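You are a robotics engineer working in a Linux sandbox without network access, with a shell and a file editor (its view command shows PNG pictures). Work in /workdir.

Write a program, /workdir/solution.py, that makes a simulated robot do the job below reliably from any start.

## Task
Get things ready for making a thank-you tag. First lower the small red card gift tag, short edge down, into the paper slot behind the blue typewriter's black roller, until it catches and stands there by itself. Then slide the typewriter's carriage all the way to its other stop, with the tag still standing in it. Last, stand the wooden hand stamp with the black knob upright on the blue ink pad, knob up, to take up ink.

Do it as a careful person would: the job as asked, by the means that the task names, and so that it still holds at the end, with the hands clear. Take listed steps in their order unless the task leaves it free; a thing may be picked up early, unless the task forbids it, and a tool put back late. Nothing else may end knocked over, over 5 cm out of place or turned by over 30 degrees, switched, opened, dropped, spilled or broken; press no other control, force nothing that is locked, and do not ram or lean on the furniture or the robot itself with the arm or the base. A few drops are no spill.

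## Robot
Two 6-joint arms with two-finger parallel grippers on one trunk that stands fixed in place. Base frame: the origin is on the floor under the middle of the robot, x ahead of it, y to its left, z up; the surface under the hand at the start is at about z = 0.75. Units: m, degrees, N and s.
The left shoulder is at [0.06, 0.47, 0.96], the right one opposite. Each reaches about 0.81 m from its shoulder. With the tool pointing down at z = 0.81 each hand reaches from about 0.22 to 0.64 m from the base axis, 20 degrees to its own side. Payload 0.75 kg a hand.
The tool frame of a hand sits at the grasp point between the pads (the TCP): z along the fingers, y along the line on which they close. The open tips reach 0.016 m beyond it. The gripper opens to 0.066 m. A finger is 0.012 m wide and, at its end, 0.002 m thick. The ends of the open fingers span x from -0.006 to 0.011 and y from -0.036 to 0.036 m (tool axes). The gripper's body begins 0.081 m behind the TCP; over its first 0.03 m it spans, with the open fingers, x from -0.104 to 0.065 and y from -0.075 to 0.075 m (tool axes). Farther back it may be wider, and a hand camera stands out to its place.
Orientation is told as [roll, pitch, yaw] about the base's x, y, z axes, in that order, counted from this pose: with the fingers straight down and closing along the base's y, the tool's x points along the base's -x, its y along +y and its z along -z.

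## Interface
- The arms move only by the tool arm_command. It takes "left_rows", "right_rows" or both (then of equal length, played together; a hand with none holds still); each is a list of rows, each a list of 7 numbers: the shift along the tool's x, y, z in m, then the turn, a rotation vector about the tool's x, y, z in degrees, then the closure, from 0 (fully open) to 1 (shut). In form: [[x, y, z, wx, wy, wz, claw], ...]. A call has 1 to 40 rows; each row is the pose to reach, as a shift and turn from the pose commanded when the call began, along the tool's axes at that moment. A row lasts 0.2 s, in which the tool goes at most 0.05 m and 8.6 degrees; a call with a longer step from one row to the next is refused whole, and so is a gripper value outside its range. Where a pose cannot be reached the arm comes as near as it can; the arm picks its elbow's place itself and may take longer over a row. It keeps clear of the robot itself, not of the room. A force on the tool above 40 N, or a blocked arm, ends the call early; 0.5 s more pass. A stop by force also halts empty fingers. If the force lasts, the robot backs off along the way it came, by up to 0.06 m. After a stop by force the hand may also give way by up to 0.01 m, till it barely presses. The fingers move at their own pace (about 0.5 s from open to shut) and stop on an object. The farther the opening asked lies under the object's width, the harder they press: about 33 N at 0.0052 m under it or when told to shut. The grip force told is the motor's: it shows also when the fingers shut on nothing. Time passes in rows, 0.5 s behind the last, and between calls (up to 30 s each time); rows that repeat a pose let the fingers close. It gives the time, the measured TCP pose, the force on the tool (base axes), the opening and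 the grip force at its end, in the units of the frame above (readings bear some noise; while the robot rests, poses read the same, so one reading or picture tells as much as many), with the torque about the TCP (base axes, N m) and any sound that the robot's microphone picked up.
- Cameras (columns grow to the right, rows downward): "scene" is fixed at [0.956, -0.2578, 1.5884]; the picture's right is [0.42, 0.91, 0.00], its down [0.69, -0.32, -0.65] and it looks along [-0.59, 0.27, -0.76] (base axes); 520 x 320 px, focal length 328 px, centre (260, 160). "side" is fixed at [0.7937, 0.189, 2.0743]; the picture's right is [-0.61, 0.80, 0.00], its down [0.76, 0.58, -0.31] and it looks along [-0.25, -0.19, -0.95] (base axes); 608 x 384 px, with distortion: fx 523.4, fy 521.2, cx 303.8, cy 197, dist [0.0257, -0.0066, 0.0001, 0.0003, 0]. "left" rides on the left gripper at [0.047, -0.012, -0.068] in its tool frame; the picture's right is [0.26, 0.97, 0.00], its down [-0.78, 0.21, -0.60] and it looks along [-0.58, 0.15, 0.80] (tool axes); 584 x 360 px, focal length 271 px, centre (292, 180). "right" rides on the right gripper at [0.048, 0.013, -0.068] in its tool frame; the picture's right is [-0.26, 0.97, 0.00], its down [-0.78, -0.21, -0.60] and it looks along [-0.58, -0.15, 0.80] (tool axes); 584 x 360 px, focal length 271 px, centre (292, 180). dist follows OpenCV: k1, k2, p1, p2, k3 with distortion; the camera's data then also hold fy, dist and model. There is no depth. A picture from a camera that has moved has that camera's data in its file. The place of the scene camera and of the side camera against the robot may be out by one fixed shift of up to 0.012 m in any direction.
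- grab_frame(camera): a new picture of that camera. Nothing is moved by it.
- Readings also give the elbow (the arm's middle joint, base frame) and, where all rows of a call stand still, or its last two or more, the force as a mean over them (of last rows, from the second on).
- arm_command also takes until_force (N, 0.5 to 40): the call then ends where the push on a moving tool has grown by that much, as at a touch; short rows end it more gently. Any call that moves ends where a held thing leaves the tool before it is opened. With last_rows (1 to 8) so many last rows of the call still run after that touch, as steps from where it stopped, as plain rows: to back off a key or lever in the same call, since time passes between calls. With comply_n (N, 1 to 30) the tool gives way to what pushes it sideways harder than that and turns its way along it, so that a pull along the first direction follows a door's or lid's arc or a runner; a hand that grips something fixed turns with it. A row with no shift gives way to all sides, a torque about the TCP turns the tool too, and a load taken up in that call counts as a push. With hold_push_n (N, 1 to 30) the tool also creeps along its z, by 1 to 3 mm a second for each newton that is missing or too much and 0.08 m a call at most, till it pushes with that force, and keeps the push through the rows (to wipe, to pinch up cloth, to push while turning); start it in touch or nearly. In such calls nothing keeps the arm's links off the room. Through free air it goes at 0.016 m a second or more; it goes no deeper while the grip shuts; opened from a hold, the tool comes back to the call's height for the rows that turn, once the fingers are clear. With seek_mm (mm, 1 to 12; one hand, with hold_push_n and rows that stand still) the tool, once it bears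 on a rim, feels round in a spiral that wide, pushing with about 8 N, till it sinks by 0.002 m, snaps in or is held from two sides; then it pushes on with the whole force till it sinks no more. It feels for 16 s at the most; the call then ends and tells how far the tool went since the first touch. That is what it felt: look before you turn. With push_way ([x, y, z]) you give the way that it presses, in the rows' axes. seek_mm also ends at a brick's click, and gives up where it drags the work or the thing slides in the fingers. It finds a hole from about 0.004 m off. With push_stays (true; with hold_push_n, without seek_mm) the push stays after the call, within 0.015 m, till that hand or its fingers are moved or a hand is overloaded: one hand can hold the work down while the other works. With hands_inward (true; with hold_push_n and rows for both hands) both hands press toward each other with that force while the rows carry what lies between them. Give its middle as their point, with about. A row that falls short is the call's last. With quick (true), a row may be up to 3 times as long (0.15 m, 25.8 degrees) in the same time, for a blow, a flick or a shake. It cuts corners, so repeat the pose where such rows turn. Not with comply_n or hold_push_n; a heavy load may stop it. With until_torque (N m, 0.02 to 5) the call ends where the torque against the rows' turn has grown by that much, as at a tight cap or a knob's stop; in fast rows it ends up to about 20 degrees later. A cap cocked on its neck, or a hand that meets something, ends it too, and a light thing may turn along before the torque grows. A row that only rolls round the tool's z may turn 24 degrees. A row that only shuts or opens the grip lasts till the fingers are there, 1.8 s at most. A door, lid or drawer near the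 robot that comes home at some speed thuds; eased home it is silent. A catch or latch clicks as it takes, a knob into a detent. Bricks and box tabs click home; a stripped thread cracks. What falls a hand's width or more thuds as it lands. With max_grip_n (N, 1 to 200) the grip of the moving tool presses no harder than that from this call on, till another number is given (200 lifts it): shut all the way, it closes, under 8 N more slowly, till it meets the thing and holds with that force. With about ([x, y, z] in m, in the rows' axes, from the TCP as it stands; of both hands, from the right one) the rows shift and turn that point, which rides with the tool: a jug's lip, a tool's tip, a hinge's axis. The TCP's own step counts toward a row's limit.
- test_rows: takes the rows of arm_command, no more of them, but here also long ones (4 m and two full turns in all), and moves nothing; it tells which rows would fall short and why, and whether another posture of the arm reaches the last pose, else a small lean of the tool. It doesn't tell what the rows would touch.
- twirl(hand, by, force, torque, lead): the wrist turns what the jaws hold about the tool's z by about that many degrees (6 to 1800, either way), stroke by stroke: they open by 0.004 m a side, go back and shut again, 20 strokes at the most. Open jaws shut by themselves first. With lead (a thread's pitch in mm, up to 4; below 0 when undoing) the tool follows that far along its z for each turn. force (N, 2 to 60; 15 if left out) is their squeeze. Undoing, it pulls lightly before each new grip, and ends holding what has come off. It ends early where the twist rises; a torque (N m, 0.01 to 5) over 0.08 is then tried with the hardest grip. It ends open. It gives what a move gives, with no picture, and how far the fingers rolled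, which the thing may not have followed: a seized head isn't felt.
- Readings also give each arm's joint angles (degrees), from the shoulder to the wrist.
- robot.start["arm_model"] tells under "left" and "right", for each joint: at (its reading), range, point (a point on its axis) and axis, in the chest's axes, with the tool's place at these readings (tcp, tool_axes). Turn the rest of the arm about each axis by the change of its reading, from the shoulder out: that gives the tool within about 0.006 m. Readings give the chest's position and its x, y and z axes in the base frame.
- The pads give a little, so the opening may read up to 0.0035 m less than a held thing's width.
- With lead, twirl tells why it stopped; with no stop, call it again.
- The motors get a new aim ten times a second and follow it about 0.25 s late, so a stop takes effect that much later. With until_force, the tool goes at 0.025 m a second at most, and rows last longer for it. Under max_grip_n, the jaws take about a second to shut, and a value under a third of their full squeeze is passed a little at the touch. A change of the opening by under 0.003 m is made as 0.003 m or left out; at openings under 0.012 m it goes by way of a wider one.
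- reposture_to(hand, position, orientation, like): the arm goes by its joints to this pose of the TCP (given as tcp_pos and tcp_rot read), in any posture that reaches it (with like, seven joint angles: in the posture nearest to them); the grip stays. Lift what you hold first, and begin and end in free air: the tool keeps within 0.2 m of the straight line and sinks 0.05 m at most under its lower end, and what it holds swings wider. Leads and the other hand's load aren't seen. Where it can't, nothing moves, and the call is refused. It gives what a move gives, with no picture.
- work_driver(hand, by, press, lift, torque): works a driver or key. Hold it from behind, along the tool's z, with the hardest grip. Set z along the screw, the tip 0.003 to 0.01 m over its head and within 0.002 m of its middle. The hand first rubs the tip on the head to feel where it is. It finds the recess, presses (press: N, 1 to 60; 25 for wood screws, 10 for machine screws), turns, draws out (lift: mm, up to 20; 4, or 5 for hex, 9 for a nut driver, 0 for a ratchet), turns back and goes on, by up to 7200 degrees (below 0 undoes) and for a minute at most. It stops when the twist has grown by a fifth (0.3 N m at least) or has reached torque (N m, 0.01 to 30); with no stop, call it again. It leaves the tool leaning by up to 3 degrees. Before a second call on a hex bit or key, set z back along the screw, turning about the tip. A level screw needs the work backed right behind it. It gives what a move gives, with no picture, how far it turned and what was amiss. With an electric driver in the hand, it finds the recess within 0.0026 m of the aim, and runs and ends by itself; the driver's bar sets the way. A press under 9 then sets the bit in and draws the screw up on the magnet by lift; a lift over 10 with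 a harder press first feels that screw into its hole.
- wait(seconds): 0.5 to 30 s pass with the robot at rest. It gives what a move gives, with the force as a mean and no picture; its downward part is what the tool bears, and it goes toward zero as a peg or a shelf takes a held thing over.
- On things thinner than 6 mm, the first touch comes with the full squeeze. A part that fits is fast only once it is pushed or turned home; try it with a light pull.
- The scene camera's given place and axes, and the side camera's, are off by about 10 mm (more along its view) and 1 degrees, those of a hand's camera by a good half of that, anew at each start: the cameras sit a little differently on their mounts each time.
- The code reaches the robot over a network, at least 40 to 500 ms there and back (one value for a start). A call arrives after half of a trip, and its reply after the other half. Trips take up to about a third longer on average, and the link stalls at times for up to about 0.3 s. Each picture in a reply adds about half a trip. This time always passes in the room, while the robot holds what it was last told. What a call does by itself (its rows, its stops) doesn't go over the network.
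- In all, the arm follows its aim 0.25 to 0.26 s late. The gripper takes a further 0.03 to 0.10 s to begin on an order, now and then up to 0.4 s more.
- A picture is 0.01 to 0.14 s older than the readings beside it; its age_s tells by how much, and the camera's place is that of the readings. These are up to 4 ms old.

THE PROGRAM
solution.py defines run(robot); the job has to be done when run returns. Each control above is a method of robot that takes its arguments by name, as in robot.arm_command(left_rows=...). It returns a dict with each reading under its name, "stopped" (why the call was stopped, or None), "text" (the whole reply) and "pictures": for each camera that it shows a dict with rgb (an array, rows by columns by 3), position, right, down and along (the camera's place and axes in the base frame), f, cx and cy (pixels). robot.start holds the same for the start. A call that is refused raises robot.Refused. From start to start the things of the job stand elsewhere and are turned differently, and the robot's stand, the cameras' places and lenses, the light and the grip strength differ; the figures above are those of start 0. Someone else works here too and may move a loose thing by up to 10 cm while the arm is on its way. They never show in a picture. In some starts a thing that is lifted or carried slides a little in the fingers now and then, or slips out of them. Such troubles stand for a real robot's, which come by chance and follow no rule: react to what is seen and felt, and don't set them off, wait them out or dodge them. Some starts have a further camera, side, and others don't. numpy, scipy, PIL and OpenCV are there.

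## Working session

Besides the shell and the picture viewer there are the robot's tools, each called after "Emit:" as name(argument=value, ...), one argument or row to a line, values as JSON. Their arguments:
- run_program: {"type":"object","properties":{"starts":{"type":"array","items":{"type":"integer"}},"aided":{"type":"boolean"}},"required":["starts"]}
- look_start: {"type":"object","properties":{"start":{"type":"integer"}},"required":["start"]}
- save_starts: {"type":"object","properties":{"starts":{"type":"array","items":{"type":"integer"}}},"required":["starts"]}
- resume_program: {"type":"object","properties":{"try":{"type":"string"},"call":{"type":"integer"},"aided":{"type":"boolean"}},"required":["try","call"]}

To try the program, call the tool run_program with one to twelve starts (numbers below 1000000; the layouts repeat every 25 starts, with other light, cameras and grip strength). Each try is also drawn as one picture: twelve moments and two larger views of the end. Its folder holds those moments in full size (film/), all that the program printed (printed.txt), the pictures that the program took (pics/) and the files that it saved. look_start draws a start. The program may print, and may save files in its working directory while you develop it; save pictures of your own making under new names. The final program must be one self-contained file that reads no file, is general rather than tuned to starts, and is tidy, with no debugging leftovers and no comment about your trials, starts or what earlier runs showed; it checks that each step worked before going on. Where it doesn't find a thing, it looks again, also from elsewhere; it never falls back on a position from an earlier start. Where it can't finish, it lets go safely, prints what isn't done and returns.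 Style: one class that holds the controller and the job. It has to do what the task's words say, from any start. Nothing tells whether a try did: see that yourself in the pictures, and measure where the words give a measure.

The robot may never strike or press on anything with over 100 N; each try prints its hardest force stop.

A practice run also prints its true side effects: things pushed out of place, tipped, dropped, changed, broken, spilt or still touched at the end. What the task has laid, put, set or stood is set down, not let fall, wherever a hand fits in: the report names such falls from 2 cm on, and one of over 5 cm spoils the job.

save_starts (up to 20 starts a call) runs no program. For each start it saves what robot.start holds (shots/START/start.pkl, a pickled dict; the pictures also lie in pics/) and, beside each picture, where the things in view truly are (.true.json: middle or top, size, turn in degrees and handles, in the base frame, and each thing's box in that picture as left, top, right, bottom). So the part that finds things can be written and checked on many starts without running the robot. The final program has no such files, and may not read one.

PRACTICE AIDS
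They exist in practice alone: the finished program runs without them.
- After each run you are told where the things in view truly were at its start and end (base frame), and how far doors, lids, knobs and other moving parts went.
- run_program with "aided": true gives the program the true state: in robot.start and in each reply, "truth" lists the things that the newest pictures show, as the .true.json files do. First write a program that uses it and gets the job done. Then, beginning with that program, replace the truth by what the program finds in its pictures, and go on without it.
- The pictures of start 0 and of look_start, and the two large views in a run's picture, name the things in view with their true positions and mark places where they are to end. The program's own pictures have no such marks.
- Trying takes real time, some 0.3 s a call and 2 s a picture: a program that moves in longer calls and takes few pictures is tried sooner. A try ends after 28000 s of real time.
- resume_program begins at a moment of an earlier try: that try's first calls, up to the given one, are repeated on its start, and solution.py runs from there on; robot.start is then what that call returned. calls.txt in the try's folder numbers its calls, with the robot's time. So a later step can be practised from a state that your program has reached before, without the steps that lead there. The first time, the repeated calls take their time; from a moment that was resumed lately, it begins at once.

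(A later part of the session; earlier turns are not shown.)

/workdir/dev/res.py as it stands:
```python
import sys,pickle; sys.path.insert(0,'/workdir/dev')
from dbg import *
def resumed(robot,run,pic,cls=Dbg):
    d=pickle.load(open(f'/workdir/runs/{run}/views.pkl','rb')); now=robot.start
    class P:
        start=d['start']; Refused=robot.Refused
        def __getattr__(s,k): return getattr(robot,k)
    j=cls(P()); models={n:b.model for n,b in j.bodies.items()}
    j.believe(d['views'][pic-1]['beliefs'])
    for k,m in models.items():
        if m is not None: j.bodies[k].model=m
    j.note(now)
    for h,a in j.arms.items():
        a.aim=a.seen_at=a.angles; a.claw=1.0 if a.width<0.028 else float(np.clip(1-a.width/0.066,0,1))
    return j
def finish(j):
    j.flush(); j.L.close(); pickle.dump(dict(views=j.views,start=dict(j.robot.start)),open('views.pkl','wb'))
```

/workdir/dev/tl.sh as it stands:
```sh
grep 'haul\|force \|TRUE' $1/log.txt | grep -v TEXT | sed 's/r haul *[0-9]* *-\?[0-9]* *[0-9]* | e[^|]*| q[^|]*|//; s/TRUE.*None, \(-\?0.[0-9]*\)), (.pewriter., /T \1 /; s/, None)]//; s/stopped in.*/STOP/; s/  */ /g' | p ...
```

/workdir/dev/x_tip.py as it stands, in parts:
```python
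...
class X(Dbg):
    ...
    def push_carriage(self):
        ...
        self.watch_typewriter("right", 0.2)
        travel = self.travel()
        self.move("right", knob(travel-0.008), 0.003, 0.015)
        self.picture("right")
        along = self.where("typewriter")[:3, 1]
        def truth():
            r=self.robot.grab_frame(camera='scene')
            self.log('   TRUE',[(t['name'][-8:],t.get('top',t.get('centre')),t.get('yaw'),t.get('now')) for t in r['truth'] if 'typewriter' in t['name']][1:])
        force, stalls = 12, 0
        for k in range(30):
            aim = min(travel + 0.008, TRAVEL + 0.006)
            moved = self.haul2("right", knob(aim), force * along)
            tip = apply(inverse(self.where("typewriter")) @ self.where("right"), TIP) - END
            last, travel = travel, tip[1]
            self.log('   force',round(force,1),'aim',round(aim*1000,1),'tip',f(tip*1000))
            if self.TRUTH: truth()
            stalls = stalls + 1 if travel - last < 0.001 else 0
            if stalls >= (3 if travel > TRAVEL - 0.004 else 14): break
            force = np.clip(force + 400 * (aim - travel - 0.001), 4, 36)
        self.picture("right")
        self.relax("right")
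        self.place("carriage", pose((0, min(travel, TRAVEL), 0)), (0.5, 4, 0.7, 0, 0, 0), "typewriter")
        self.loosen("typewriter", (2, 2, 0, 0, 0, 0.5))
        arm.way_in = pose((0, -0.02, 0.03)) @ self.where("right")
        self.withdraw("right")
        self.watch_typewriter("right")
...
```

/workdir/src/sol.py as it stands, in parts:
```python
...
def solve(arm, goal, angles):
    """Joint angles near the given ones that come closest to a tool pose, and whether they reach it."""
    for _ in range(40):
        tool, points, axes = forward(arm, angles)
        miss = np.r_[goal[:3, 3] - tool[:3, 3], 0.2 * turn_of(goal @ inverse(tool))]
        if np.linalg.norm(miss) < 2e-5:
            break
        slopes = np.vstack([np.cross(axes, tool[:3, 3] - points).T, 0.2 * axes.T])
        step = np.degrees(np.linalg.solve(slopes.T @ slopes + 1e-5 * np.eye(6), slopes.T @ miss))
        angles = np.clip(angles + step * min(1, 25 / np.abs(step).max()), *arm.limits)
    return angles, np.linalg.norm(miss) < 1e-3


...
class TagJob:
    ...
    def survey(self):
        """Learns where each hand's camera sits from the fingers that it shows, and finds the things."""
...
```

Emit:
resume_program(
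  try="030_start50",
  call=75,
  aided=true,
)

```text
start 50: the program ran to its end; ended at 205 s after 41 calls; force stops 1, the hardest at 40 N; side effects: typewriter carriage was not taken as far as it goes; picture: runs/042_start50/film.png
truly, at the start (base frame, m): gift tag middle [0.58, -0.33, 0.819], turned -90.0 degrees; typewriter paper slot top [0.536, -0.05, 0.833], turned -90.0 degrees; typewriter carriage middle [0.519, -0.048, 0.846], slid to 0.0 (shut 0.0, open 0.09); thanks stamp middle [0.274, 0.17, 0.784], turned 156.0 degrees; blue ink pad middle [0.665, 0.217, 0.757], turned 18.0 degrees; digit 8 key middle [0.378, -0.095, 0.819], slid to -0.0 (shut 0.0, open 0.009); digit 9 key middle [0.378, -0.117, 0.819], slid to -0.0 (shut 0.0, open 0.009); digit 7 key middle [0.378, -0.072, 0.819], slid to -0.0 (shut 0.0, open 0.009); letter i key middle [0.357, -0.106, 0.81], slid to -0.0 (shut 0.0, open 0.009); digit 0 key middle [0.378, -0.14, 0.819], slid to -0.0 (shut 0.0, open 0.009); letter u key middle [0.357, -0.084, 0.81], slid to -0.0 (shut 0.0, open 0.009); letter o key middle [0.357, -0.129, 0.81], slid to -0.0 (shut 0.0, open 0.009); digit 6 key middle [0.378, -0.05, 0.819], slid to -0.0 (shut 0.0, open 0.009); letter y key middle [0.357, -0.061, 0.81], slid to -0.0 (shut 0.0, open 0.009); letter p key middle [0.357, -0.151, 0.81], slid to -0.0 (shut 0.0, open 0.009); letter j key middle [0.336, -0.095, 0.801], slid to -0.0 (shut 0.0, open 0.009)
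truly, at the end (base frame, m): gift tag middle [0.534, -0.023, 0.883], turned -90.0 degrees; typewriter paper slot top [0.536, -0.018, 0.833], turned -90.0 degrees; typewriter carriage middle [0.519, -0.016, 0.846], slid to 0.0318 (shut 0.0, open 0.09); thanks stamp middle [0.274, 0.17, 0.784], turned 156.0 degrees; blue ink pad middle [0.665, 0.217, 0.757], turned 18.0 degrees; digit 0 key middle [0.378, -0.14, 0.819], slid to -0.0 (shut 0.0, open 0.009); digit 9 key middle [0.378, -0.117, 0.819], slid to -0.0 (shut 0.0, open 0.009); digit 1 key middle [0.378, 0.063, 0.819], slid to -0.0 (shut 0.0, open 0.009); gum arabic pot middle [0.58, -0.33, 0.784], turned -90.0 degrees; letter q key middle [0.357, 0.051, 0.81], slid to -0.0 (shut 0.0, open 0.009); letter p key middle [0.357, -0.151, 0.81], slid to -0.0 (shut 0.0, open 0.009); letter a key middle [0.336, 0.04, 0.801], slid to -0.0 (shut 0.0, open 0.009); digit 8 key middle [0.378, -0.095, 0.819], slid to -0.0 (shut 0.0, open 0.009); digit 2 key middle [0.378, 0.04, 0.819], slid to -0.0 (shut 0.0, open 0.009); letter o key middle [0.357, -0.129, 0.81], slid to -0.0 (shut 0.0, open 0.009); letter z key middle [0.315, 0.029, 0.792], slid to -0.0 (shut 0.0, open 0.009)
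truly, parts that move: typewriter carriage slides from 0 (shut) to 90 (open) mm: 0 at the start, 0 to 31.8 on the way, 31.8 at the end; digit 8 key slides from 0 (shut) to 9 (open) mm: -0 at the start, -0 to -0 on the way, -0 at the end; digit 9 key slides from 0 (shut) to 9 (open) mm: -0 at the start, -0 to -0 on the way, -0 at the end; digit 7 key slides from 0 (shut) to 9 (open) mm: -0 at the start, -0 to -0 on the way, -0 at the end; letter i key slides from 0 (shut) to 9 (open) mm: -0 at the start, -0 to -0 on the way, -0 at the end; digit 0 key slides from 0 (shut) to 9 (open) mm: -0 at the start, -0 to -0 on the way, -0 at the end; letter u key slides from 0 (shut) to 9 (open) mm: -0 at the start, -0 to -0 on the way, -0 at the end; letter o key slides from 0 (shut) to 9 (open) mm: -0 at the start, -0 to -0 on the way, -0 at the end
```

```bash
cd /workdir && bash dev/tl.sh runs/042_start50; grep TEXT runs/042_start50/log.txt | cut -c1-250; cat runs/042_start50/printed.txt | tail
```

```text
 lag -2.47 1.36 0.53 -1.56 -0.20 -0.23 | F -1 -15 0 M -0.30 -0.14 0.00 t 182 	 force 10 aim 36.2 tip 3.0 29.3 1.2	 T 0.0293 [0.415, -0.05, 0.796], -90.0
 lag -3.05 1.36 0.59 -1.56 -0.88 -0.10 | F 4 -18 -1 M -0.08 -0.25 -0.26 t 184 	 force 14 aim 35.3 tip 2.1 29.5 1.5	 T 0.0293 [0.415, -0.05, 0.796], -90.0
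 lag -3.73 1.37 0.63 -1.87 -0.45 0.08 | F 2 -24 0 M -0.02 0.33 0.19 t 186 	 force 18 aim 35.5 tip 0.5 29.7 1.2	 T 0.0294 [0.415, -0.05, 0.796], -90.0
 lag -4.24 1.39 0.57 -2.13 -0.25 0.18 | F -1 -26 -0 M 0.10 0.23 0.03 t 188 	 force 21 aim 35.7 tip 0.8 29.9 1.3	 T 0.0296 [0.415, -0.05, 0.796], -90.0
 lag -4.76 1.39 0.55 -2.23 -0.38 0.24 | F -0 -28 -1 M 0.01 0.08 -0.10 t 190 	 force 24 aim 35.9 tip 1.2 30.1 1.6	 T 0.0298 [0.415, -0.05, 0.796], -90.0
 lag -5.26 1.36 0.60 -2.35 -0.46 0.30 | F 0 -30 -0 M -0.27 -0.12 -0.01 t 191 	 force 27 aim 36.1 tip 1.0 30.4 1.8	 T 0.0301 [0.415, -0.05, 0.796], -90.0
 lag -5.82 1.40 0.59 -2.35 -0.35 0.18 | F -2 -33 -0 M -0.27 -0.16 -0.06 t 193 	 force 30 aim 36.4 tip 0.9 30.7 1.9	 T 0.0304 [0.415, -0.05, 0.796], -90.0
 lag -5.83 1.38 0.56 -2.36 -0.21 0.15 | F -7 -33 0 M -0.22 -0.25 -0.21 t 195 	 force 30 aim 36.7 tip 1.0 31.0 2.2	 T 0.0307 [0.415, -0.05, 0.796], -90.0
 lag -5.85 1.41 0.40 -2.51 -0.04 0.41 | F -7 -34 -0 M -0.18 -0.23 -0.20 t 196 	 force 30 aim 37.0 tip 1.3 31.3 2.6	 T 0.0311 [0.415, -0.05, 0.796], -90.0
 lag -6.39 1.40 0.49 -2.12 -0.52 -0.12 | F 4 -32 -1 M -0.26 -0.27 -0.16 t 198 	 force 33 aim 37.3 tip 3.2 31.8 3.1	 T 0.0315 [0.415, -0.05, 0.796], -90.0
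 lag -6.43 1.42 0.43 -2.22 -0.66 -0.08 | F 9 -34 1 M -0.20 -0.01 0.09 t 200 	 force 33 aim 37.8 tip 3.0 32.0 3.1	 T 0.0317 [0.415, -0.05, 0.796], -90.0
```

```bash
cd /workdir && cat > dev/x_tip4.py <<'E'
from x_tip import *
import x_tip
class Y(X):
    def run(s):
        s.survey(); s.push_carriage()
def go(robot):
    j=Y(robot)
    try: j.run()
    except Exception as e: traceback.print_exc()
    finally: finish(j)
E
python3 - <<'E'
s=open('/workdir/dev/x_tip.py').read()
s=s.replace("force, stalls = 12, 0","force, stalls = 6, 0").replace("travel + 0.008, TRAVEL","travel + 0.006, TRAVEL").replace("range(30)","range(40)").replace("400 * (aim - travel - 0.001)","400 * (aim - travel - 0.0005)").replace("else 14)","else 16)")
s=s.replace("            if self.TRUTH: truth()\n","            self.log('TRUE')\n")
open('/workdir/dev/x_tip.py','w').write(s)
E
cat > solution.py <<'E'
import sys; sys.path.insert(0,'/workdir/dev')
import x_tip4
def run(robot): x_tip4.go(robot)
E
cat > dev/tips.py <<'E'
import sys,glob
for run in sorted(sum([glob.glob('/workdir/runs/'+p+'*') for p in sys.argv[1:]],[])):
    L=open(run+'/log.txt').read().split('\n'); out=[]; F=None
    for l in L:
        if l.startswith('r haul'):
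            p=l.split('|'); F='S' if 'stopped' in l else str(-int(p[4].split()[2]))
        if l.startswith('   force'): out.append(f"{F}@{float(l.split('tip')[1].split()[1]):.0f}")
    print(run.split('/')[-1],' '.join(out))
E
```

```text
(no output)
```

Emit:
run_program(
  starts=[18,36,32,34,37,15],
)

```text
start 18: the program ran to its end; ended at 95 s after 55 calls; force stops 0; side effects: none; picture: runs/043_start18/film.png
truly, at the start (base frame, m): gift tag middle [0.58, -0.33, 0.819], turned -90.0 degrees; typewriter paper slot top [0.536, -0.05, 0.833], turned -90.0 degrees; typewriter carriage middle [0.519, -0.048, 0.846], slid to 0.0 (shut 0.0, open 0.09); thanks stamp middle [0.265, 0.32, 0.784], turned 28.0 degrees; blue ink pad middle [0.634, 0.372, 0.757], turned -144.0 degrees; digit 8 key middle [0.378, -0.095, 0.819], slid to -0.0 (shut 0.0, open 0.009); digit 9 key middle [0.378, -0.117, 0.819], slid to -0.0 (shut 0.0, open 0.009); digit 7 key middle [0.378, -0.072, 0.819], slid to -0.0 (shut 0.0, open 0.009); digit 0 key middle [0.378, -0.14, 0.819], slid to -0.0 (shut 0.0, open 0.009); digit 6 key middle [0.378, -0.05, 0.819], slid to -0.0 (shut 0.0, open 0.009); letter i key middle [0.357, -0.106, 0.81], slid to -0.0 (shut 0.0, open 0.009); letter u key middle [0.357, -0.084, 0.81], slid to -0.0 (shut 0.0, open 0.009); letter o key middle [0.357, -0.129, 0.81], slid to -0.0 (shut 0.0, open 0.009); letter y key middle [0.357, -0.061, 0.81], slid to -0.0 (shut 0.0, open 0.009); digit 5 key middle [0.378, -0.027, 0.819], slid to -0.0 (shut 0.0, open 0.009); letter p key middle [0.357, -0.151, 0.81], slid to -0.0 (shut 0.0, open 0.009)
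truly, at the end (base frame, m): gift tag middle [0.58, -0.33, 0.819], turned -90.0 degrees; typewriter paper slot top [0.536, 0.04, 0.833], turned -90.0 degrees; typewriter carriage middle [0.519, 0.042, 0.846], slid to 0.09 (shut 0.0, open 0.09); thanks stamp middle [0.265, 0.32, 0.784], turned 28.0 degrees; blue ink pad middle [0.634, 0.372, 0.757], turned -144.0 degrees; digit 0 key middle [0.378, -0.14, 0.819], slid to -0.0 (shut 0.0, open 0.009); digit 9 key middle [0.378, -0.117, 0.819], slid to -0.0 (shut 0.0, open 0.009); digit 8 key middle [0.378, -0.095, 0.819], slid to -0.0 (shut 0.0, open 0.009); digit 7 key middle [0.378, -0.072, 0.819], slid to -0.0 (shut 0.0, open 0.009); letter p key middle [0.357, -0.151, 0.81], slid to -0.0 (shut 0.0, open 0.009); typewriter middle [0.415, -0.05, 0.796], turned -90.0 degrees; letter o key middle [0.357, -0.129, 0.81], slid to -0.0 (shut 0.0, open 0.009); letter i key middle [0.357, -0.106, 0.81], slid to -0.0 (shut 0.0, open 0.009); digit 6 key middle [0.378, -0.05, 0.819], slid to -0.0 (shut 0.0, open 0.009); letter u key middle [0.357, -0.084, 0.81], slid to -0.0 (shut 0.0, open 0.009); digit 5 key middle [0.378, -0.027, 0.819], slid to -0.0 (shut 0.0, open 0.009)
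truly, parts that move: typewriter carriage slides from 0 (shut) to 90 (open) mm: 0 at the start, 0 to 90 on the way, 90 at the end; digit 8 key slides from 0 (shut) to 9 (open) mm: -0 at the start, -0 to -0 on the way, -0 at the end; digit 9 key slides from 0 (shut) to 9 (open) mm: -0 at the start, -0 to -0 on the way, -0 at the end; digit 7 key slides from 0 (shut) to 9 (open) mm: -0 at the start, -0 to -0 on the way, -0 at the end; digit 0 key slides from 0 (shut) to 9 (open) mm: -0 at the start, -0 to -0 on the way, -0 at the end; digit 6 key slides from 0 (shut) to 9 (open) mm: -0 at the start, -0 to -0 on the way, -0 at the end; letter i key slides from 0 (shut) to 9 (open) mm: -0 at the start, -0 to -0 on the way, -0 at the end; letter u key slides from 0 (shut) to 9 (open) mm: -0 at the start, -0 to -0 on the way, -0 at the end

start 36: the program ran to its end; ended at 91 s after 56 calls; force stops 0; side effects: none; picture: runs/043_start36/film.png
truly, at the start (base frame, m): gift tag middle [0.53, -0.33, 0.819], turned -90.0 degrees; typewriter paper slot top [0.486, -0.05, 0.833], turned -90.0 degrees; typewriter carriage middle [0.469, -0.048, 0.846], slid to 0.0 (shut 0.0, open 0.09); thanks stamp middle [0.403, 0.376, 0.784], turned 6.0 degrees; blue ink pad middle [0.543, 0.247, 0.757], turned 165.0 degrees; digit 8 key middle [0.328, -0.095, 0.819], slid to -0.0 (shut 0.0, open 0.009); digit 7 key middle [0.328, -0.072, 0.819], slid to -0.0 (shut 0.0, open 0.009); digit 9 key middle [0.328, -0.117, 0.819], slid to -0.0 (shut 0.0, open 0.009); digit 6 key middle [0.328, -0.05, 0.819], slid to -0.0 (shut 0.0, open 0.009); digit 0 key middle [0.328, -0.14, 0.819], slid to -0.0 (shut 0.0, open 0.009); digit 5 key middle [0.328, -0.027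, 0.819], slid to -0.0 (shut 0.0, open 0.009); letter u key middle [0.307, -0.084, 0.81], slid to -0.0 (shut 0.0, open 0.009); letter i key middle [0.307, -0.106, 0.81], slid to -0.0 (shut 0.0, open 0.009); letter y key middle [0.307, -0.061, 0.81], slid to -0.0 (shut 0.0, open 0.009); digit 4 key middle [0.328, -0.005, 0.819], slid to -0.0 (shut 0.0, open 0.009); letter o key middle [0.307, -0.129, 0.81], slid to -0.0 (shut 0.0, open 0.009)
truly, at the end (base frame, m): gift tag middle [0.53, -0.33, 0.819], turned -90.0 degrees; typewriter paper slot top [0.486, 0.04, 0.833], turned -90.0 degrees; typewriter carriage middle [0.469, 0.042, 0.846], slid to 0.09 (shut 0.0, open 0.09); thanks stamp middle [0.403, 0.376, 0.784], turned 6.0 degrees; blue ink pad middle [0.543, 0.247, 0.757], turned 165.0 degrees; digit 0 key middle [0.328, -0.14, 0.819], slid to -0.0 (shut 0.0, open 0.009); digit 9 key middle [0.328, -0.117, 0.819], slid to -0.0 (shut 0.0, open 0.009); digit 8 key middle [0.328, -0.095, 0.819], slid to -0.0 (shut 0.0, open 0.009); digit 7 key middle [0.328, -0.072, 0.819], slid to -0.0 (shut 0.0, open 0.009); letter p key middle [0.307, -0.151, 0.81], slid to -0.0 (shut 0.0, open 0.009); typewriter middle [0.365, -0.05, 0.796], turned -90.0 degrees; letter o key middle [0.307, -0.129, 0.81], slid to -0.0 (shut 0.0, open 0.009); digit 6 key middle [0.328, -0.05, 0.819], slid to -0.0 (shut 0.0, open 0.009); letter i key middle [0.307, -0.106, 0.81], slid to -0.0 (shut 0.0, open 0.009); letter u key middle [0.307, -0.084, 0.81], slid to -0.0 (shut 0.0, open 0.009); digit 5 key middle [0.328, -0.027, 0.819], slid to -0.0 (shut 0.0, open 0.009)
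truly, parts that move: typewriter carriage slides from 0 (shut) to 90 (open) mm: 0 at the start, 0 to 90 on the way, 90 at the end; digit 8 key slides from 0 (shut) to 9 (open) mm: -0 at the start, -0 to -0 on the way, -0 at the end; digit 7 key slides from 0 (shut) to 9 (open) mm: -0 at the start, -0 to -0 on the way, -0 at the end; digit 9 key slides from 0 (shut) to 9 (open) mm: -0 at the start, -0 to -0 on the way, -0 at the end; digit 6 key slides from 0 (shut) to 9 (open) mm: -0 at the start, -0 to -0 on the way, -0 at the end; digit 0 key slides from 0 (shut) to 9 (open) mm: -0 at the start, -0 to -0 on the way, -0 at the end; digit 5 key slides from 0 (shut) to 9 (open) mm: -0 at the start, -0 to -0 on the way, -0 at the end; letter u key slides from 0 (shut) to 9 (open) mm: -0 at the start, -0 to -0 on the way, -0 at the end

start 32: the program ran to its end; ended at 94 s after 61 calls; force stops 0; side effects: typewriter carriage was not taken as far as it goes; picture: runs/043_start32/film.png
truly, at the start (base frame, m): gift tag middle [0.58, -0.33, 0.819], turned -90.0 degrees; typewriter paper slot top [0.536, -0.05, 0.833], turned -90.0 degrees; typewriter carriage middle [0.519, -0.048, 0.846], slid to 0.0 (shut 0.0, open 0.09); thanks stamp middle [0.452, 0.22, 0.784], turned -128.0 degrees; blue ink pad middle [0.665, 0.221, 0.757], turned -44.0 degrees; digit 8 key middle [0.378, -0.095, 0.819], slid to -0.0 (shut 0.0, open 0.009); digit 9 key middle [0.378, -0.117, 0.819], slid to -0.0 (shut 0.0, open 0.009); digit 7 key middle [0.378, -0.072, 0.819], slid to -0.0 (shut 0.0, open 0.009); digit 0 key middle [0.378, -0.14, 0.819], slid to -0.0 (shut 0.0, open 0.009); digit 6 key middle [0.378, -0.05, 0.819], slid to -0.0 (shut 0.0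, open 0.009); letter i key middle [0.357, -0.106, 0.81], slid to -0.0 (shut 0.0, open 0.009); letter u key middle [0.357, -0.084, 0.81], slid to -0.0 (shut 0.0, open 0.009); letter o key middle [0.357, -0.129, 0.81], slid to -0.0 (shut 0.0, open 0.009); letter y key middle [0.357, -0.061, 0.81], slid to -0.0 (shut 0.0, open 0.009); digit 5 key middle [0.378, -0.027, 0.819], slid to -0.0 (shut 0.0, open 0.009); letter p key middle [0.357, -0.151, 0.81], slid to -0.0 (shut 0.0, open 0.009)
truly, at the end (base frame, m): gift tag middle [0.58, -0.33, 0.819], turned -90.0 degrees; typewriter paper slot top [0.536, -0.041, 0.833], turned -90.0 degrees; typewriter carriage middle [0.519, -0.039, 0.846], slid to 0.0088 (shut 0.0, open 0.09); thanks stamp middle [0.452, 0.22, 0.784], turned -128.0 degrees; blue ink pad middle [0.665, 0.221, 0.757], turned -44.0 degrees; gum arabic pot middle [0.58, -0.33, 0.784], turned -90.0 degrees; digit 0 key middle [0.378, -0.14, 0.819], slid to -0.0 (shut 0.0, open 0.009); digit 9 key middle [0.378, -0.117, 0.819], slid to -0.0 (shut 0.0, open 0.009); letter p key middle [0.357, -0.151, 0.81], slid to -0.0 (shut 0.0, open 0.009); digit 8 key middle [0.378, -0.095, 0.819], slid to -0.0 (shut 0.0, open 0.009); letter o key middle [0.357, -0.129, 0.81], slid to -0.0 (shut 0.0, open 0.009); letter i key middle [0.357, -0.106, 0.81], slid to -0.0 (shut 0.0, open 0.009); digit 7 key middle [0.378, -0.072, 0.819], slid to -0.0 (shut 0.0, open 0.009); letter l key middle [0.336, -0.14, 0.801], slid to -0.0 (shut 0.0, open 0.009); typewriter middle [0.415, -0.05, 0.796], turned -90.0 degrees; letter u key middle [0.357, -0.084, 0.81], slid to -0.0 (shut 0.0, open 0.009)
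truly, parts that move: typewriter carriage slides from 0 (shut) to 90 (open) mm: 0 at the start, 0 to 8.8 on the way, 8.8 at the end; digit 8 key slides from 0 (shut) to 9 (open) mm: -0 at the start, -0 to -0 on the way, -0 at the end; digit 9 key slides from 0 (shut) to 9 (open) mm: -0 at the start, -0 to -0 on the way, -0 at the end; digit 7 key slides from 0 (shut) to 9 (open) mm: -0 at the start, -0 to -0 on the way, -0 at the end; digit 0 key slides from 0 (shut) to 9 (open) mm: -0 at the start, -0 to -0 on the way, -0 at the end; digit 6 key slides from 0 (shut) to 9 (open) mm: -0 at the start, -0 to -0 on the way, -0 at the end; letter i key slides from 0 (shut) to 9 (open) mm: -0 at the start, -0 to -0 on the way, -0 at the end; letter u key slides from 0 (shut) to 9 (open) mm: -0 at the start, -0 to -0 on the way, -0 at the end

start 34: the program ran to its end; ended at 84 s after 54 calls; force stops 0; side effects: none; picture: runs/043_start34/film.png
truly, at the start (base frame, m): gift tag middle [0.53, -0.33, 0.819], turned -90.0 degrees; typewriter paper slot top [0.486, -0.05, 0.833], turned -90.0 degrees; typewriter carriage middle [0.469, -0.048, 0.846], slid to 0.0 (shut 0.0, open 0.09); thanks stamp middle [0.382, 0.171, 0.784], turned -120.0 degrees; blue ink pad middle [0.577, 0.358, 0.757], turned 115.0 degrees; digit 8 key middle [0.328, -0.095, 0.819], slid to -0.0 (shut 0.0, open 0.009); digit 7 key middle [0.328, -0.072, 0.819], slid to -0.0 (shut 0.0, open 0.009); digit 9 key middle [0.328, -0.117, 0.819], slid to -0.0 (shut 0.0, open 0.009); digit 6 key middle [0.328, -0.05, 0.819], slid to -0.0 (shut 0.0, open 0.009); digit 0 key middle [0.328, -0.14, 0.819], slid to -0.0 (shut 0.0, open 0.009); digit 5 key middle [0.328, -0.027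, 0.819], slid to -0.0 (shut 0.0, open 0.009); letter u key middle [0.307, -0.084, 0.81], slid to -0.0 (shut 0.0, open 0.009); letter i key middle [0.307, -0.106, 0.81], slid to -0.0 (shut 0.0, open 0.009); letter y key middle [0.307, -0.061, 0.81], slid to -0.0 (shut 0.0, open 0.009); letter o key middle [0.307, -0.129, 0.81], slid to -0.0 (shut 0.0, open 0.009); digit 4 key middle [0.328, -0.005, 0.819], slid to -0.0 (shut 0.0, open 0.009)
truly, at the end (base frame, m): gift tag middle [0.53, -0.33, 0.819], turned -90.0 degrees; typewriter paper slot top [0.486, 0.04, 0.833], turned -90.0 degrees; typewriter carriage middle [0.469, 0.042, 0.846], slid to 0.09 (shut 0.0, open 0.09); thanks stamp middle [0.382, 0.171, 0.784], turned -120.0 degrees; blue ink pad middle [0.577, 0.358, 0.757], turned 115.0 degrees; digit 0 key middle [0.328, -0.14, 0.819], slid to -0.0 (shut 0.0, open 0.009); digit 9 key middle [0.328, -0.117, 0.819], slid to -0.0 (shut 0.0, open 0.009); digit 8 key middle [0.328, -0.095, 0.819], slid to -0.0 (shut 0.0, open 0.009); digit 7 key middle [0.328, -0.072, 0.819], slid to -0.0 (shut 0.0, open 0.009); typewriter middle [0.365, -0.05, 0.796], turned -90.0 degrees; letter p key middle [0.307, -0.151, 0.81], slid to -0.0 (shut 0.0, open 0.009); letter o key middle [0.307, -0.129, 0.81], slid to -0.0 (shut 0.0, open 0.009); digit 6 key middle [0.328, -0.05, 0.819], slid to -0.0 (shut 0.0, open 0.009); letter i key middle [0.307, -0.106, 0.81], slid to -0.0 (shut 0.0, open 0.009); letter u key middle [0.307, -0.084, 0.81], slid to -0.0 (shut 0.0, open 0.009); digit 5 key middle [0.328, -0.027, 0.819], slid to -0.0 (shut 0.0, open 0.009)
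truly, parts that move: typewriter carriage slides from 0 (shut) to 90 (open) mm: 0 at the start, 0 to 90 on the way, 90 at the end; digit 8 key slides from 0 (shut) to 9 (open) mm: -0 at the start, -0 to -0 on the way, -0 at the end; digit 7 key slides from 0 (shut) to 9 (open) mm: -0 at the start, -0 to -0 on the way, -0 at the end; digit 9 key slides from 0 (shut) to 9 (open) mm: -0 at the start, -0 to -0 on the way, -0 at the end; digit 6 key slides from 0 (shut) to 9 (open) mm: -0 at the start, -0 to -0 on the way, -0 at the end; digit 0 key slides from 0 (shut) to 9 (open) mm: -0 at the start, -0 to -0 on the way, -0 at the end; digit 5 key slides from 0 (shut) to 9 (open) mm: -0 at the start, -0 to -0 on the way, -0 at the end; letter u key slides from 0 (shut) to 9 (open) mm: -0 at the start, -0 to -0 on the way, -0 at the end

start 37: the program ran to its end; ended at 100 s after 54 calls; force stops 0; side effects: none; picture: runs/043_start37/film.png
truly, at the start (base frame, m): gift tag middle [0.53, -0.33, 0.819], turned -90.0 degrees; typewriter paper slot top [0.486, -0.05, 0.833], turned -90.0 degrees; typewriter carriage middle [0.469, -0.048, 0.846], slid to 0.0 (shut 0.0, open 0.09); thanks stamp middle [0.23, 0.145, 0.784], turned 160.0 degrees; blue ink pad middle [0.586, 0.348, 0.757], turned -97.0 degrees; digit 8 key middle [0.328, -0.095, 0.819], slid to -0.0 (shut 0.0, open 0.009); digit 7 key middle [0.328, -0.073, 0.819], slid to -0.0 (shut 0.0, open 0.009); digit 9 key middle [0.328, -0.118, 0.819], slid to -0.0 (shut 0.0, open 0.009); digit 6 key middle [0.328, -0.05, 0.819], slid to -0.0 (shut 0.0, open 0.009); digit 0 key middle [0.328, -0.14, 0.819], slid to -0.0 (shut 0.0, open 0.009); letter u key middle [0.307, -0.084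, 0.81], slid to -0.0 (shut 0.0, open 0.009); letter i key middle [0.307, -0.106, 0.81], slid to -0.0 (shut 0.0, open 0.009); letter y key middle [0.307, -0.061, 0.81], slid to -0.0 (shut 0.0, open 0.009); letter o key middle [0.307, -0.129, 0.81], slid to -0.0 (shut 0.0, open 0.009); digit 5 key middle [0.328, -0.028, 0.819], slid to -0.0 (shut 0.0, open 0.009); letter t key middle [0.307, -0.039, 0.81], slid to -0.0 (shut 0.0, open 0.009)
truly, at the end (base frame, m): gift tag middle [0.53, -0.33, 0.819], turned -90.0 degrees; typewriter paper slot top [0.486, 0.04, 0.833], turned -90.0 degrees; typewriter carriage middle [0.469, 0.042, 0.846], slid to 0.09 (shut 0.0, open 0.09); thanks stamp middle [0.23, 0.145, 0.784], turned 160.0 degrees; blue ink pad middle [0.586, 0.348, 0.757], turned -97.0 degrees; digit 0 key middle [0.328, -0.14, 0.819], slid to -0.0 (shut 0.0, open 0.009); digit 9 key middle [0.328, -0.118, 0.819], slid to -0.0 (shut 0.0, open 0.009); digit 8 key middle [0.328, -0.095, 0.819], slid to -0.0 (shut 0.0, open 0.009); digit 7 key middle [0.328, -0.073, 0.819], slid to -0.0 (shut 0.0, open 0.009); typewriter middle [0.365, -0.05, 0.796], turned -90.0 degrees; letter p key middle [0.307, -0.151, 0.81], slid to -0.0 (shut 0.0, open 0.009); letter o key middle [0.307, -0.129, 0.81], slid to -0.0 (shut 0.0, open 0.009); digit 6 key middle [0.328, -0.05, 0.819], slid to -0.0 (shut 0.0, open 0.009); letter i key middle [0.307, -0.106, 0.81], slid to -0.0 (shut 0.0, open 0.009); letter u key middle [0.307, -0.084, 0.81], slid to -0.0 (shut 0.0, open 0.009); digit 5 key middle [0.328, -0.028, 0.819], slid to -0.0 (shut 0.0, open 0.009)
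truly, parts that move: typewriter carriage slides from 0 (shut) to 90 (open) mm: 0 at the start, 0 to 90 on the way, 90 at the end; digit 8 key slides from 0 (shut) to 9 (open) mm: -0 at the start, -0 to -0 on the way, -0 at the end; digit 7 key slides from 0 (shut) to 9 (open) mm: -0 at the start, -0 to -0 on the way, -0 at the end; digit 9 key slides from 0 (shut) to 9 (open) mm: -0 at the start, -0 to -0 on the way, -0 at the end; digit 6 key slides from 0 (shut) to 9 (open) mm: -0 at the start, -0 to -0 on the way, -0 at the end; digit 0 key slides from 0 (shut) to 9 (open) mm: -0 at the start, -0 to -0 on the way, -0 at the end; letter u key slides from 0 (shut) to 9 (open) mm: -0 at the start, -0 to -0 on the way, -0 at the end; letter i key slides from 0 (shut) to 9 (open) mm: -0 at the start, -0 to -0 on the way, -0 at the end

start 15: the program ran to its end; ended at 94 s after 54 calls; force stops 0; side effects: none; picture: runs/043_start15/film.png
truly, at the start (base frame, m): gift tag middle [0.53, -0.38, 0.819], turned -90.0 degrees; typewriter paper slot top [0.486, -0.1, 0.833], turned -90.0 degrees; typewriter carriage middle [0.469, -0.098, 0.846], slid to 0.0 (shut 0.0, open 0.09); thanks stamp middle [0.399, 0.128, 0.784], turned -46.0 degrees; blue ink pad middle [0.459, 0.344, 0.757], turned -80.0 degrees; digit 7 key middle [0.328, -0.122, 0.819], slid to -0.0 (shut 0.0, open 0.009); digit 8 key middle [0.328, -0.145, 0.819], slid to -0.0 (shut 0.0, open 0.009); digit 6 key middle [0.328, -0.1, 0.819], slid to -0.0 (shut 0.0, open 0.009); digit 9 key middle [0.328, -0.167, 0.819], slid to -0.0 (shut 0.0, open 0.009); digit 5 key middle [0.328, -0.077, 0.819], slid to -0.0 (shut 0.0, open 0.009); digit 0 key middle [0.328, -0.19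, 0.819], slid to -0.0 (shut 0.0, open 0.009); letter u key middle [0.307, -0.134, 0.81], slid to -0.0 (shut 0.0, open 0.009); letter y key middle [0.307, -0.111, 0.81], slid to -0.0 (shut 0.0, open 0.009); letter i key middle [0.307, -0.156, 0.81], slid to -0.0 (shut 0.0, open 0.009); digit 4 key middle [0.328, -0.055, 0.819], slid to -0.0 (shut 0.0, open 0.009); letter t key middle [0.307, -0.089, 0.81], slid to -0.0 (shut 0.0, open 0.009)
truly, at the end (base frame, m): gift tag middle [0.53, -0.38, 0.819], turned -90.0 degrees; typewriter paper slot top [0.486, -0.01, 0.833], turned -90.0 degrees; typewriter carriage middle [0.469, -0.008, 0.846], slid to 0.09 (shut 0.0, open 0.09); thanks stamp middle [0.399, 0.128, 0.784], turned -46.0 degrees; blue ink pad middle [0.459, 0.344, 0.757], turned -80.0 degrees; digit 0 key middle [0.328, -0.19, 0.819], slid to -0.0 (shut 0.0, open 0.009); digit 9 key middle [0.328, -0.167, 0.819], slid to -0.0 (shut 0.0, open 0.009); digit 8 key middle [0.328, -0.145, 0.819], slid to -0.0 (shut 0.0, open 0.009); digit 7 key middle [0.328, -0.122, 0.819], slid to -0.0 (shut 0.0, open 0.009); letter p key middle [0.307, -0.201, 0.81], slid to -0.0 (shut 0.0, open 0.009); typewriter middle [0.365, -0.1, 0.796], turned -90.0 degrees; letter o key middle [0.307, -0.179, 0.81], slid to -0.0 (shut 0.0, open 0.009); letter i key middle [0.307, -0.156, 0.81], slid to -0.0 (shut 0.0, open 0.009); digit 6 key middle [0.328, -0.1, 0.819], slid to -0.0 (shut 0.0, open 0.009); letter u key middle [0.307, -0.134, 0.81], slid to -0.0 (shut 0.0, open 0.009); digit 5 key middle [0.328, -0.077, 0.819], slid to -0.0 (shut 0.0, open 0.009)
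truly, parts that move: typewriter carriage slides from 0 (shut) to 90 (open) mm: 0 at the start, 0 to 90 on the way, 90 at the end; digit 7 key slides from 0 (shut) to 9 (open) mm: -0 at the start, -0 to -0 on the way, -0 at the end; digit 8 key slides from 0 (shut) to 9 (open) mm: -0 at the start, -0 to -0 on the way, -0 at the end; digit 6 key slides from 0 (shut) to 9 (open) mm: -0 at the start, -0 to -0 on the way, -0 at the end; digit 9 key slides from 0 (shut) to 9 (open) mm: -0 at the start, -0 to -0 on the way, -0 at the end; digit 5 key slides from 0 (shut) to 9 (open) mm: -0 at the start, -0 to -0 on the way, -0 at the end; digit 0 key slides from 0 (shut) to 9 (open) mm: -0 at the start, -0 to -0 on the way, -0 at the end; letter u key slides from 0 (shut) to 9 (open) mm: -0 at the start, -0 to -0 on the way, -0 at the end
```

```bash
cd /workdir && python3 dev/tips.py 043
```

```text
043_start15 11@-1 13@-0 16@-0 18@-0 20@-0 20@0 22@4 22@7 21@12 21@18 21@23 20@29 20@34 22@40 21@46 23@51 20@57 22@62 20@68 23@73 23@78 24@83 25@89 28@90 29@90 34@90
043_start18 8@-0 9@-0 12@-0 17@-0 18@-0 19@1 20@4 20@8 20@13 18@18 19@23 18@28 17@34 18@40 21@47 21@52 21@58 19@64 20@69 22@74 20@80 26@85 23@90 32@90 29@90 31@90
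043_start32 11@-0 10@0 15@0 18@0 20@0 19@1 24@1 24@1 26@2 27@2 32@2 31@3 32@3 34@4 37@4 36@5 38@5 38@6 38@6 39@6 38@6 38@6 38@7 38@7 36@8 36@8 38@8 36@8 36@9 37@9 36@9 38@10
043_start34 11@-1 15@-1 16@-1 17@-1 19@-1 22@1 21@3 20@7 21@12 19@18 18@23 18@29 18@35 17@40 17@46 20@50 18@56 16@62 19@68 22@74 26@79 23@84 23@89 30@89 32@89 32@89
043_start36 11@-1 10@-1 12@-1 16@-0 20@-0 21@-0 22@1 23@5 21@8 21@12 21@17 22@22 19@28 23@33 21@39 19@44 19@50 22@56 24@62 25@67 25@73 27@78 27@83 28@89 33@90 32@90 34@90 36@90
043_start37 10@-1 13@-1 14@-1 17@-1 21@-1 22@1 22@4 21@8 21@12 20@18 20@24 18@30 18@35 19@42 21@48 22@54 21@59 21@64 20@70 24@75 27@81 25@86 28@89 32@89 32@89 32@89
```

```bash
cd /workdir && ls && ls dev src runs | head -120 && wc -l src/*.py && cat build.sh && cat solution.py
```

```text
build.sh
dev
pics
runs
shots
solution.py
src
src_v1
src_v2
src_v3
start0
view
dev:
__pycache__
at.py
base.py
bench.pkl
cal.py
col.pkl
dbg.py
fing.pkl
fitfing.py
fric.py
hauls.py
kin.py
ld.py
lines.pkl
mdl.py
mkbench.py
mklines.py
mont.py
plot.py
res.py
rv.py
shots.py
showl.py
slot.py
smfit.py
stats.py
sub.py
t1.py
t2.py
t3.py
t4.py
t_36.py
t_bias.py
t_cal.py
t_col.py
t_f2.py
t_f3.py
t_find.py
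t_fing.py
t_force.py
t_k2.py
t_k3.py
t_knob.py
t_lock.py
t_maps.py
t_plan.py
t_push.py
t_sh.py
t_wood.py
t_wood2.py
tab.py
tab2.py
tips.py
tl.sh
tw.pkl
twfit.py
twm.py
vis.py
wrap_dbg.py
wrap_keep.py
x_roll.py
x_roll2.py
x_roll3.py
x_tip.py
x_tip2.py
x_tip3.py
x_tip4.py
zoom.py

runs:
003_start8
004_start8
005_start8
006_start0
006_start24
006_start8
007_start0
007_start4
007_start8
008_start8
009_start8
010_start8
011_start8
012_start1
013_start1
014_start0
014_start16
014_start24
014_start5
015_start0
015_start24
015_start3
015_start6
016_start3
016_start6
016_start9
017_start0
017_start20
017_start3
018_start0
018_start1
018_start20
018_start3
019_start10
019_start11
019_start12
019_start13
019_start2
019_start7
023_start1
023_start14
023_start15
023_start17
023_start20
023_start7
024_start18
024_start19
024_start21
024_start22
   118 src/ctl.py
    59 src/p0_head.py
   223 src/p1_vis.py
   196 src/p2_models.py
   363 src/p3_core.py
   478 src/p4_job.py
  1319 src/sol.py
  2756 total
#!/bin/bash
cd /workdir; cat src/p0_head.py src/p1_vis.py src/p2_models.py src/p3_core.py src/p4_job.py > src/sol.py
import sys; sys.path.insert(0,'/workdir/dev')
import x_tip4
def run(robot): x_tip4.go(robot)
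```

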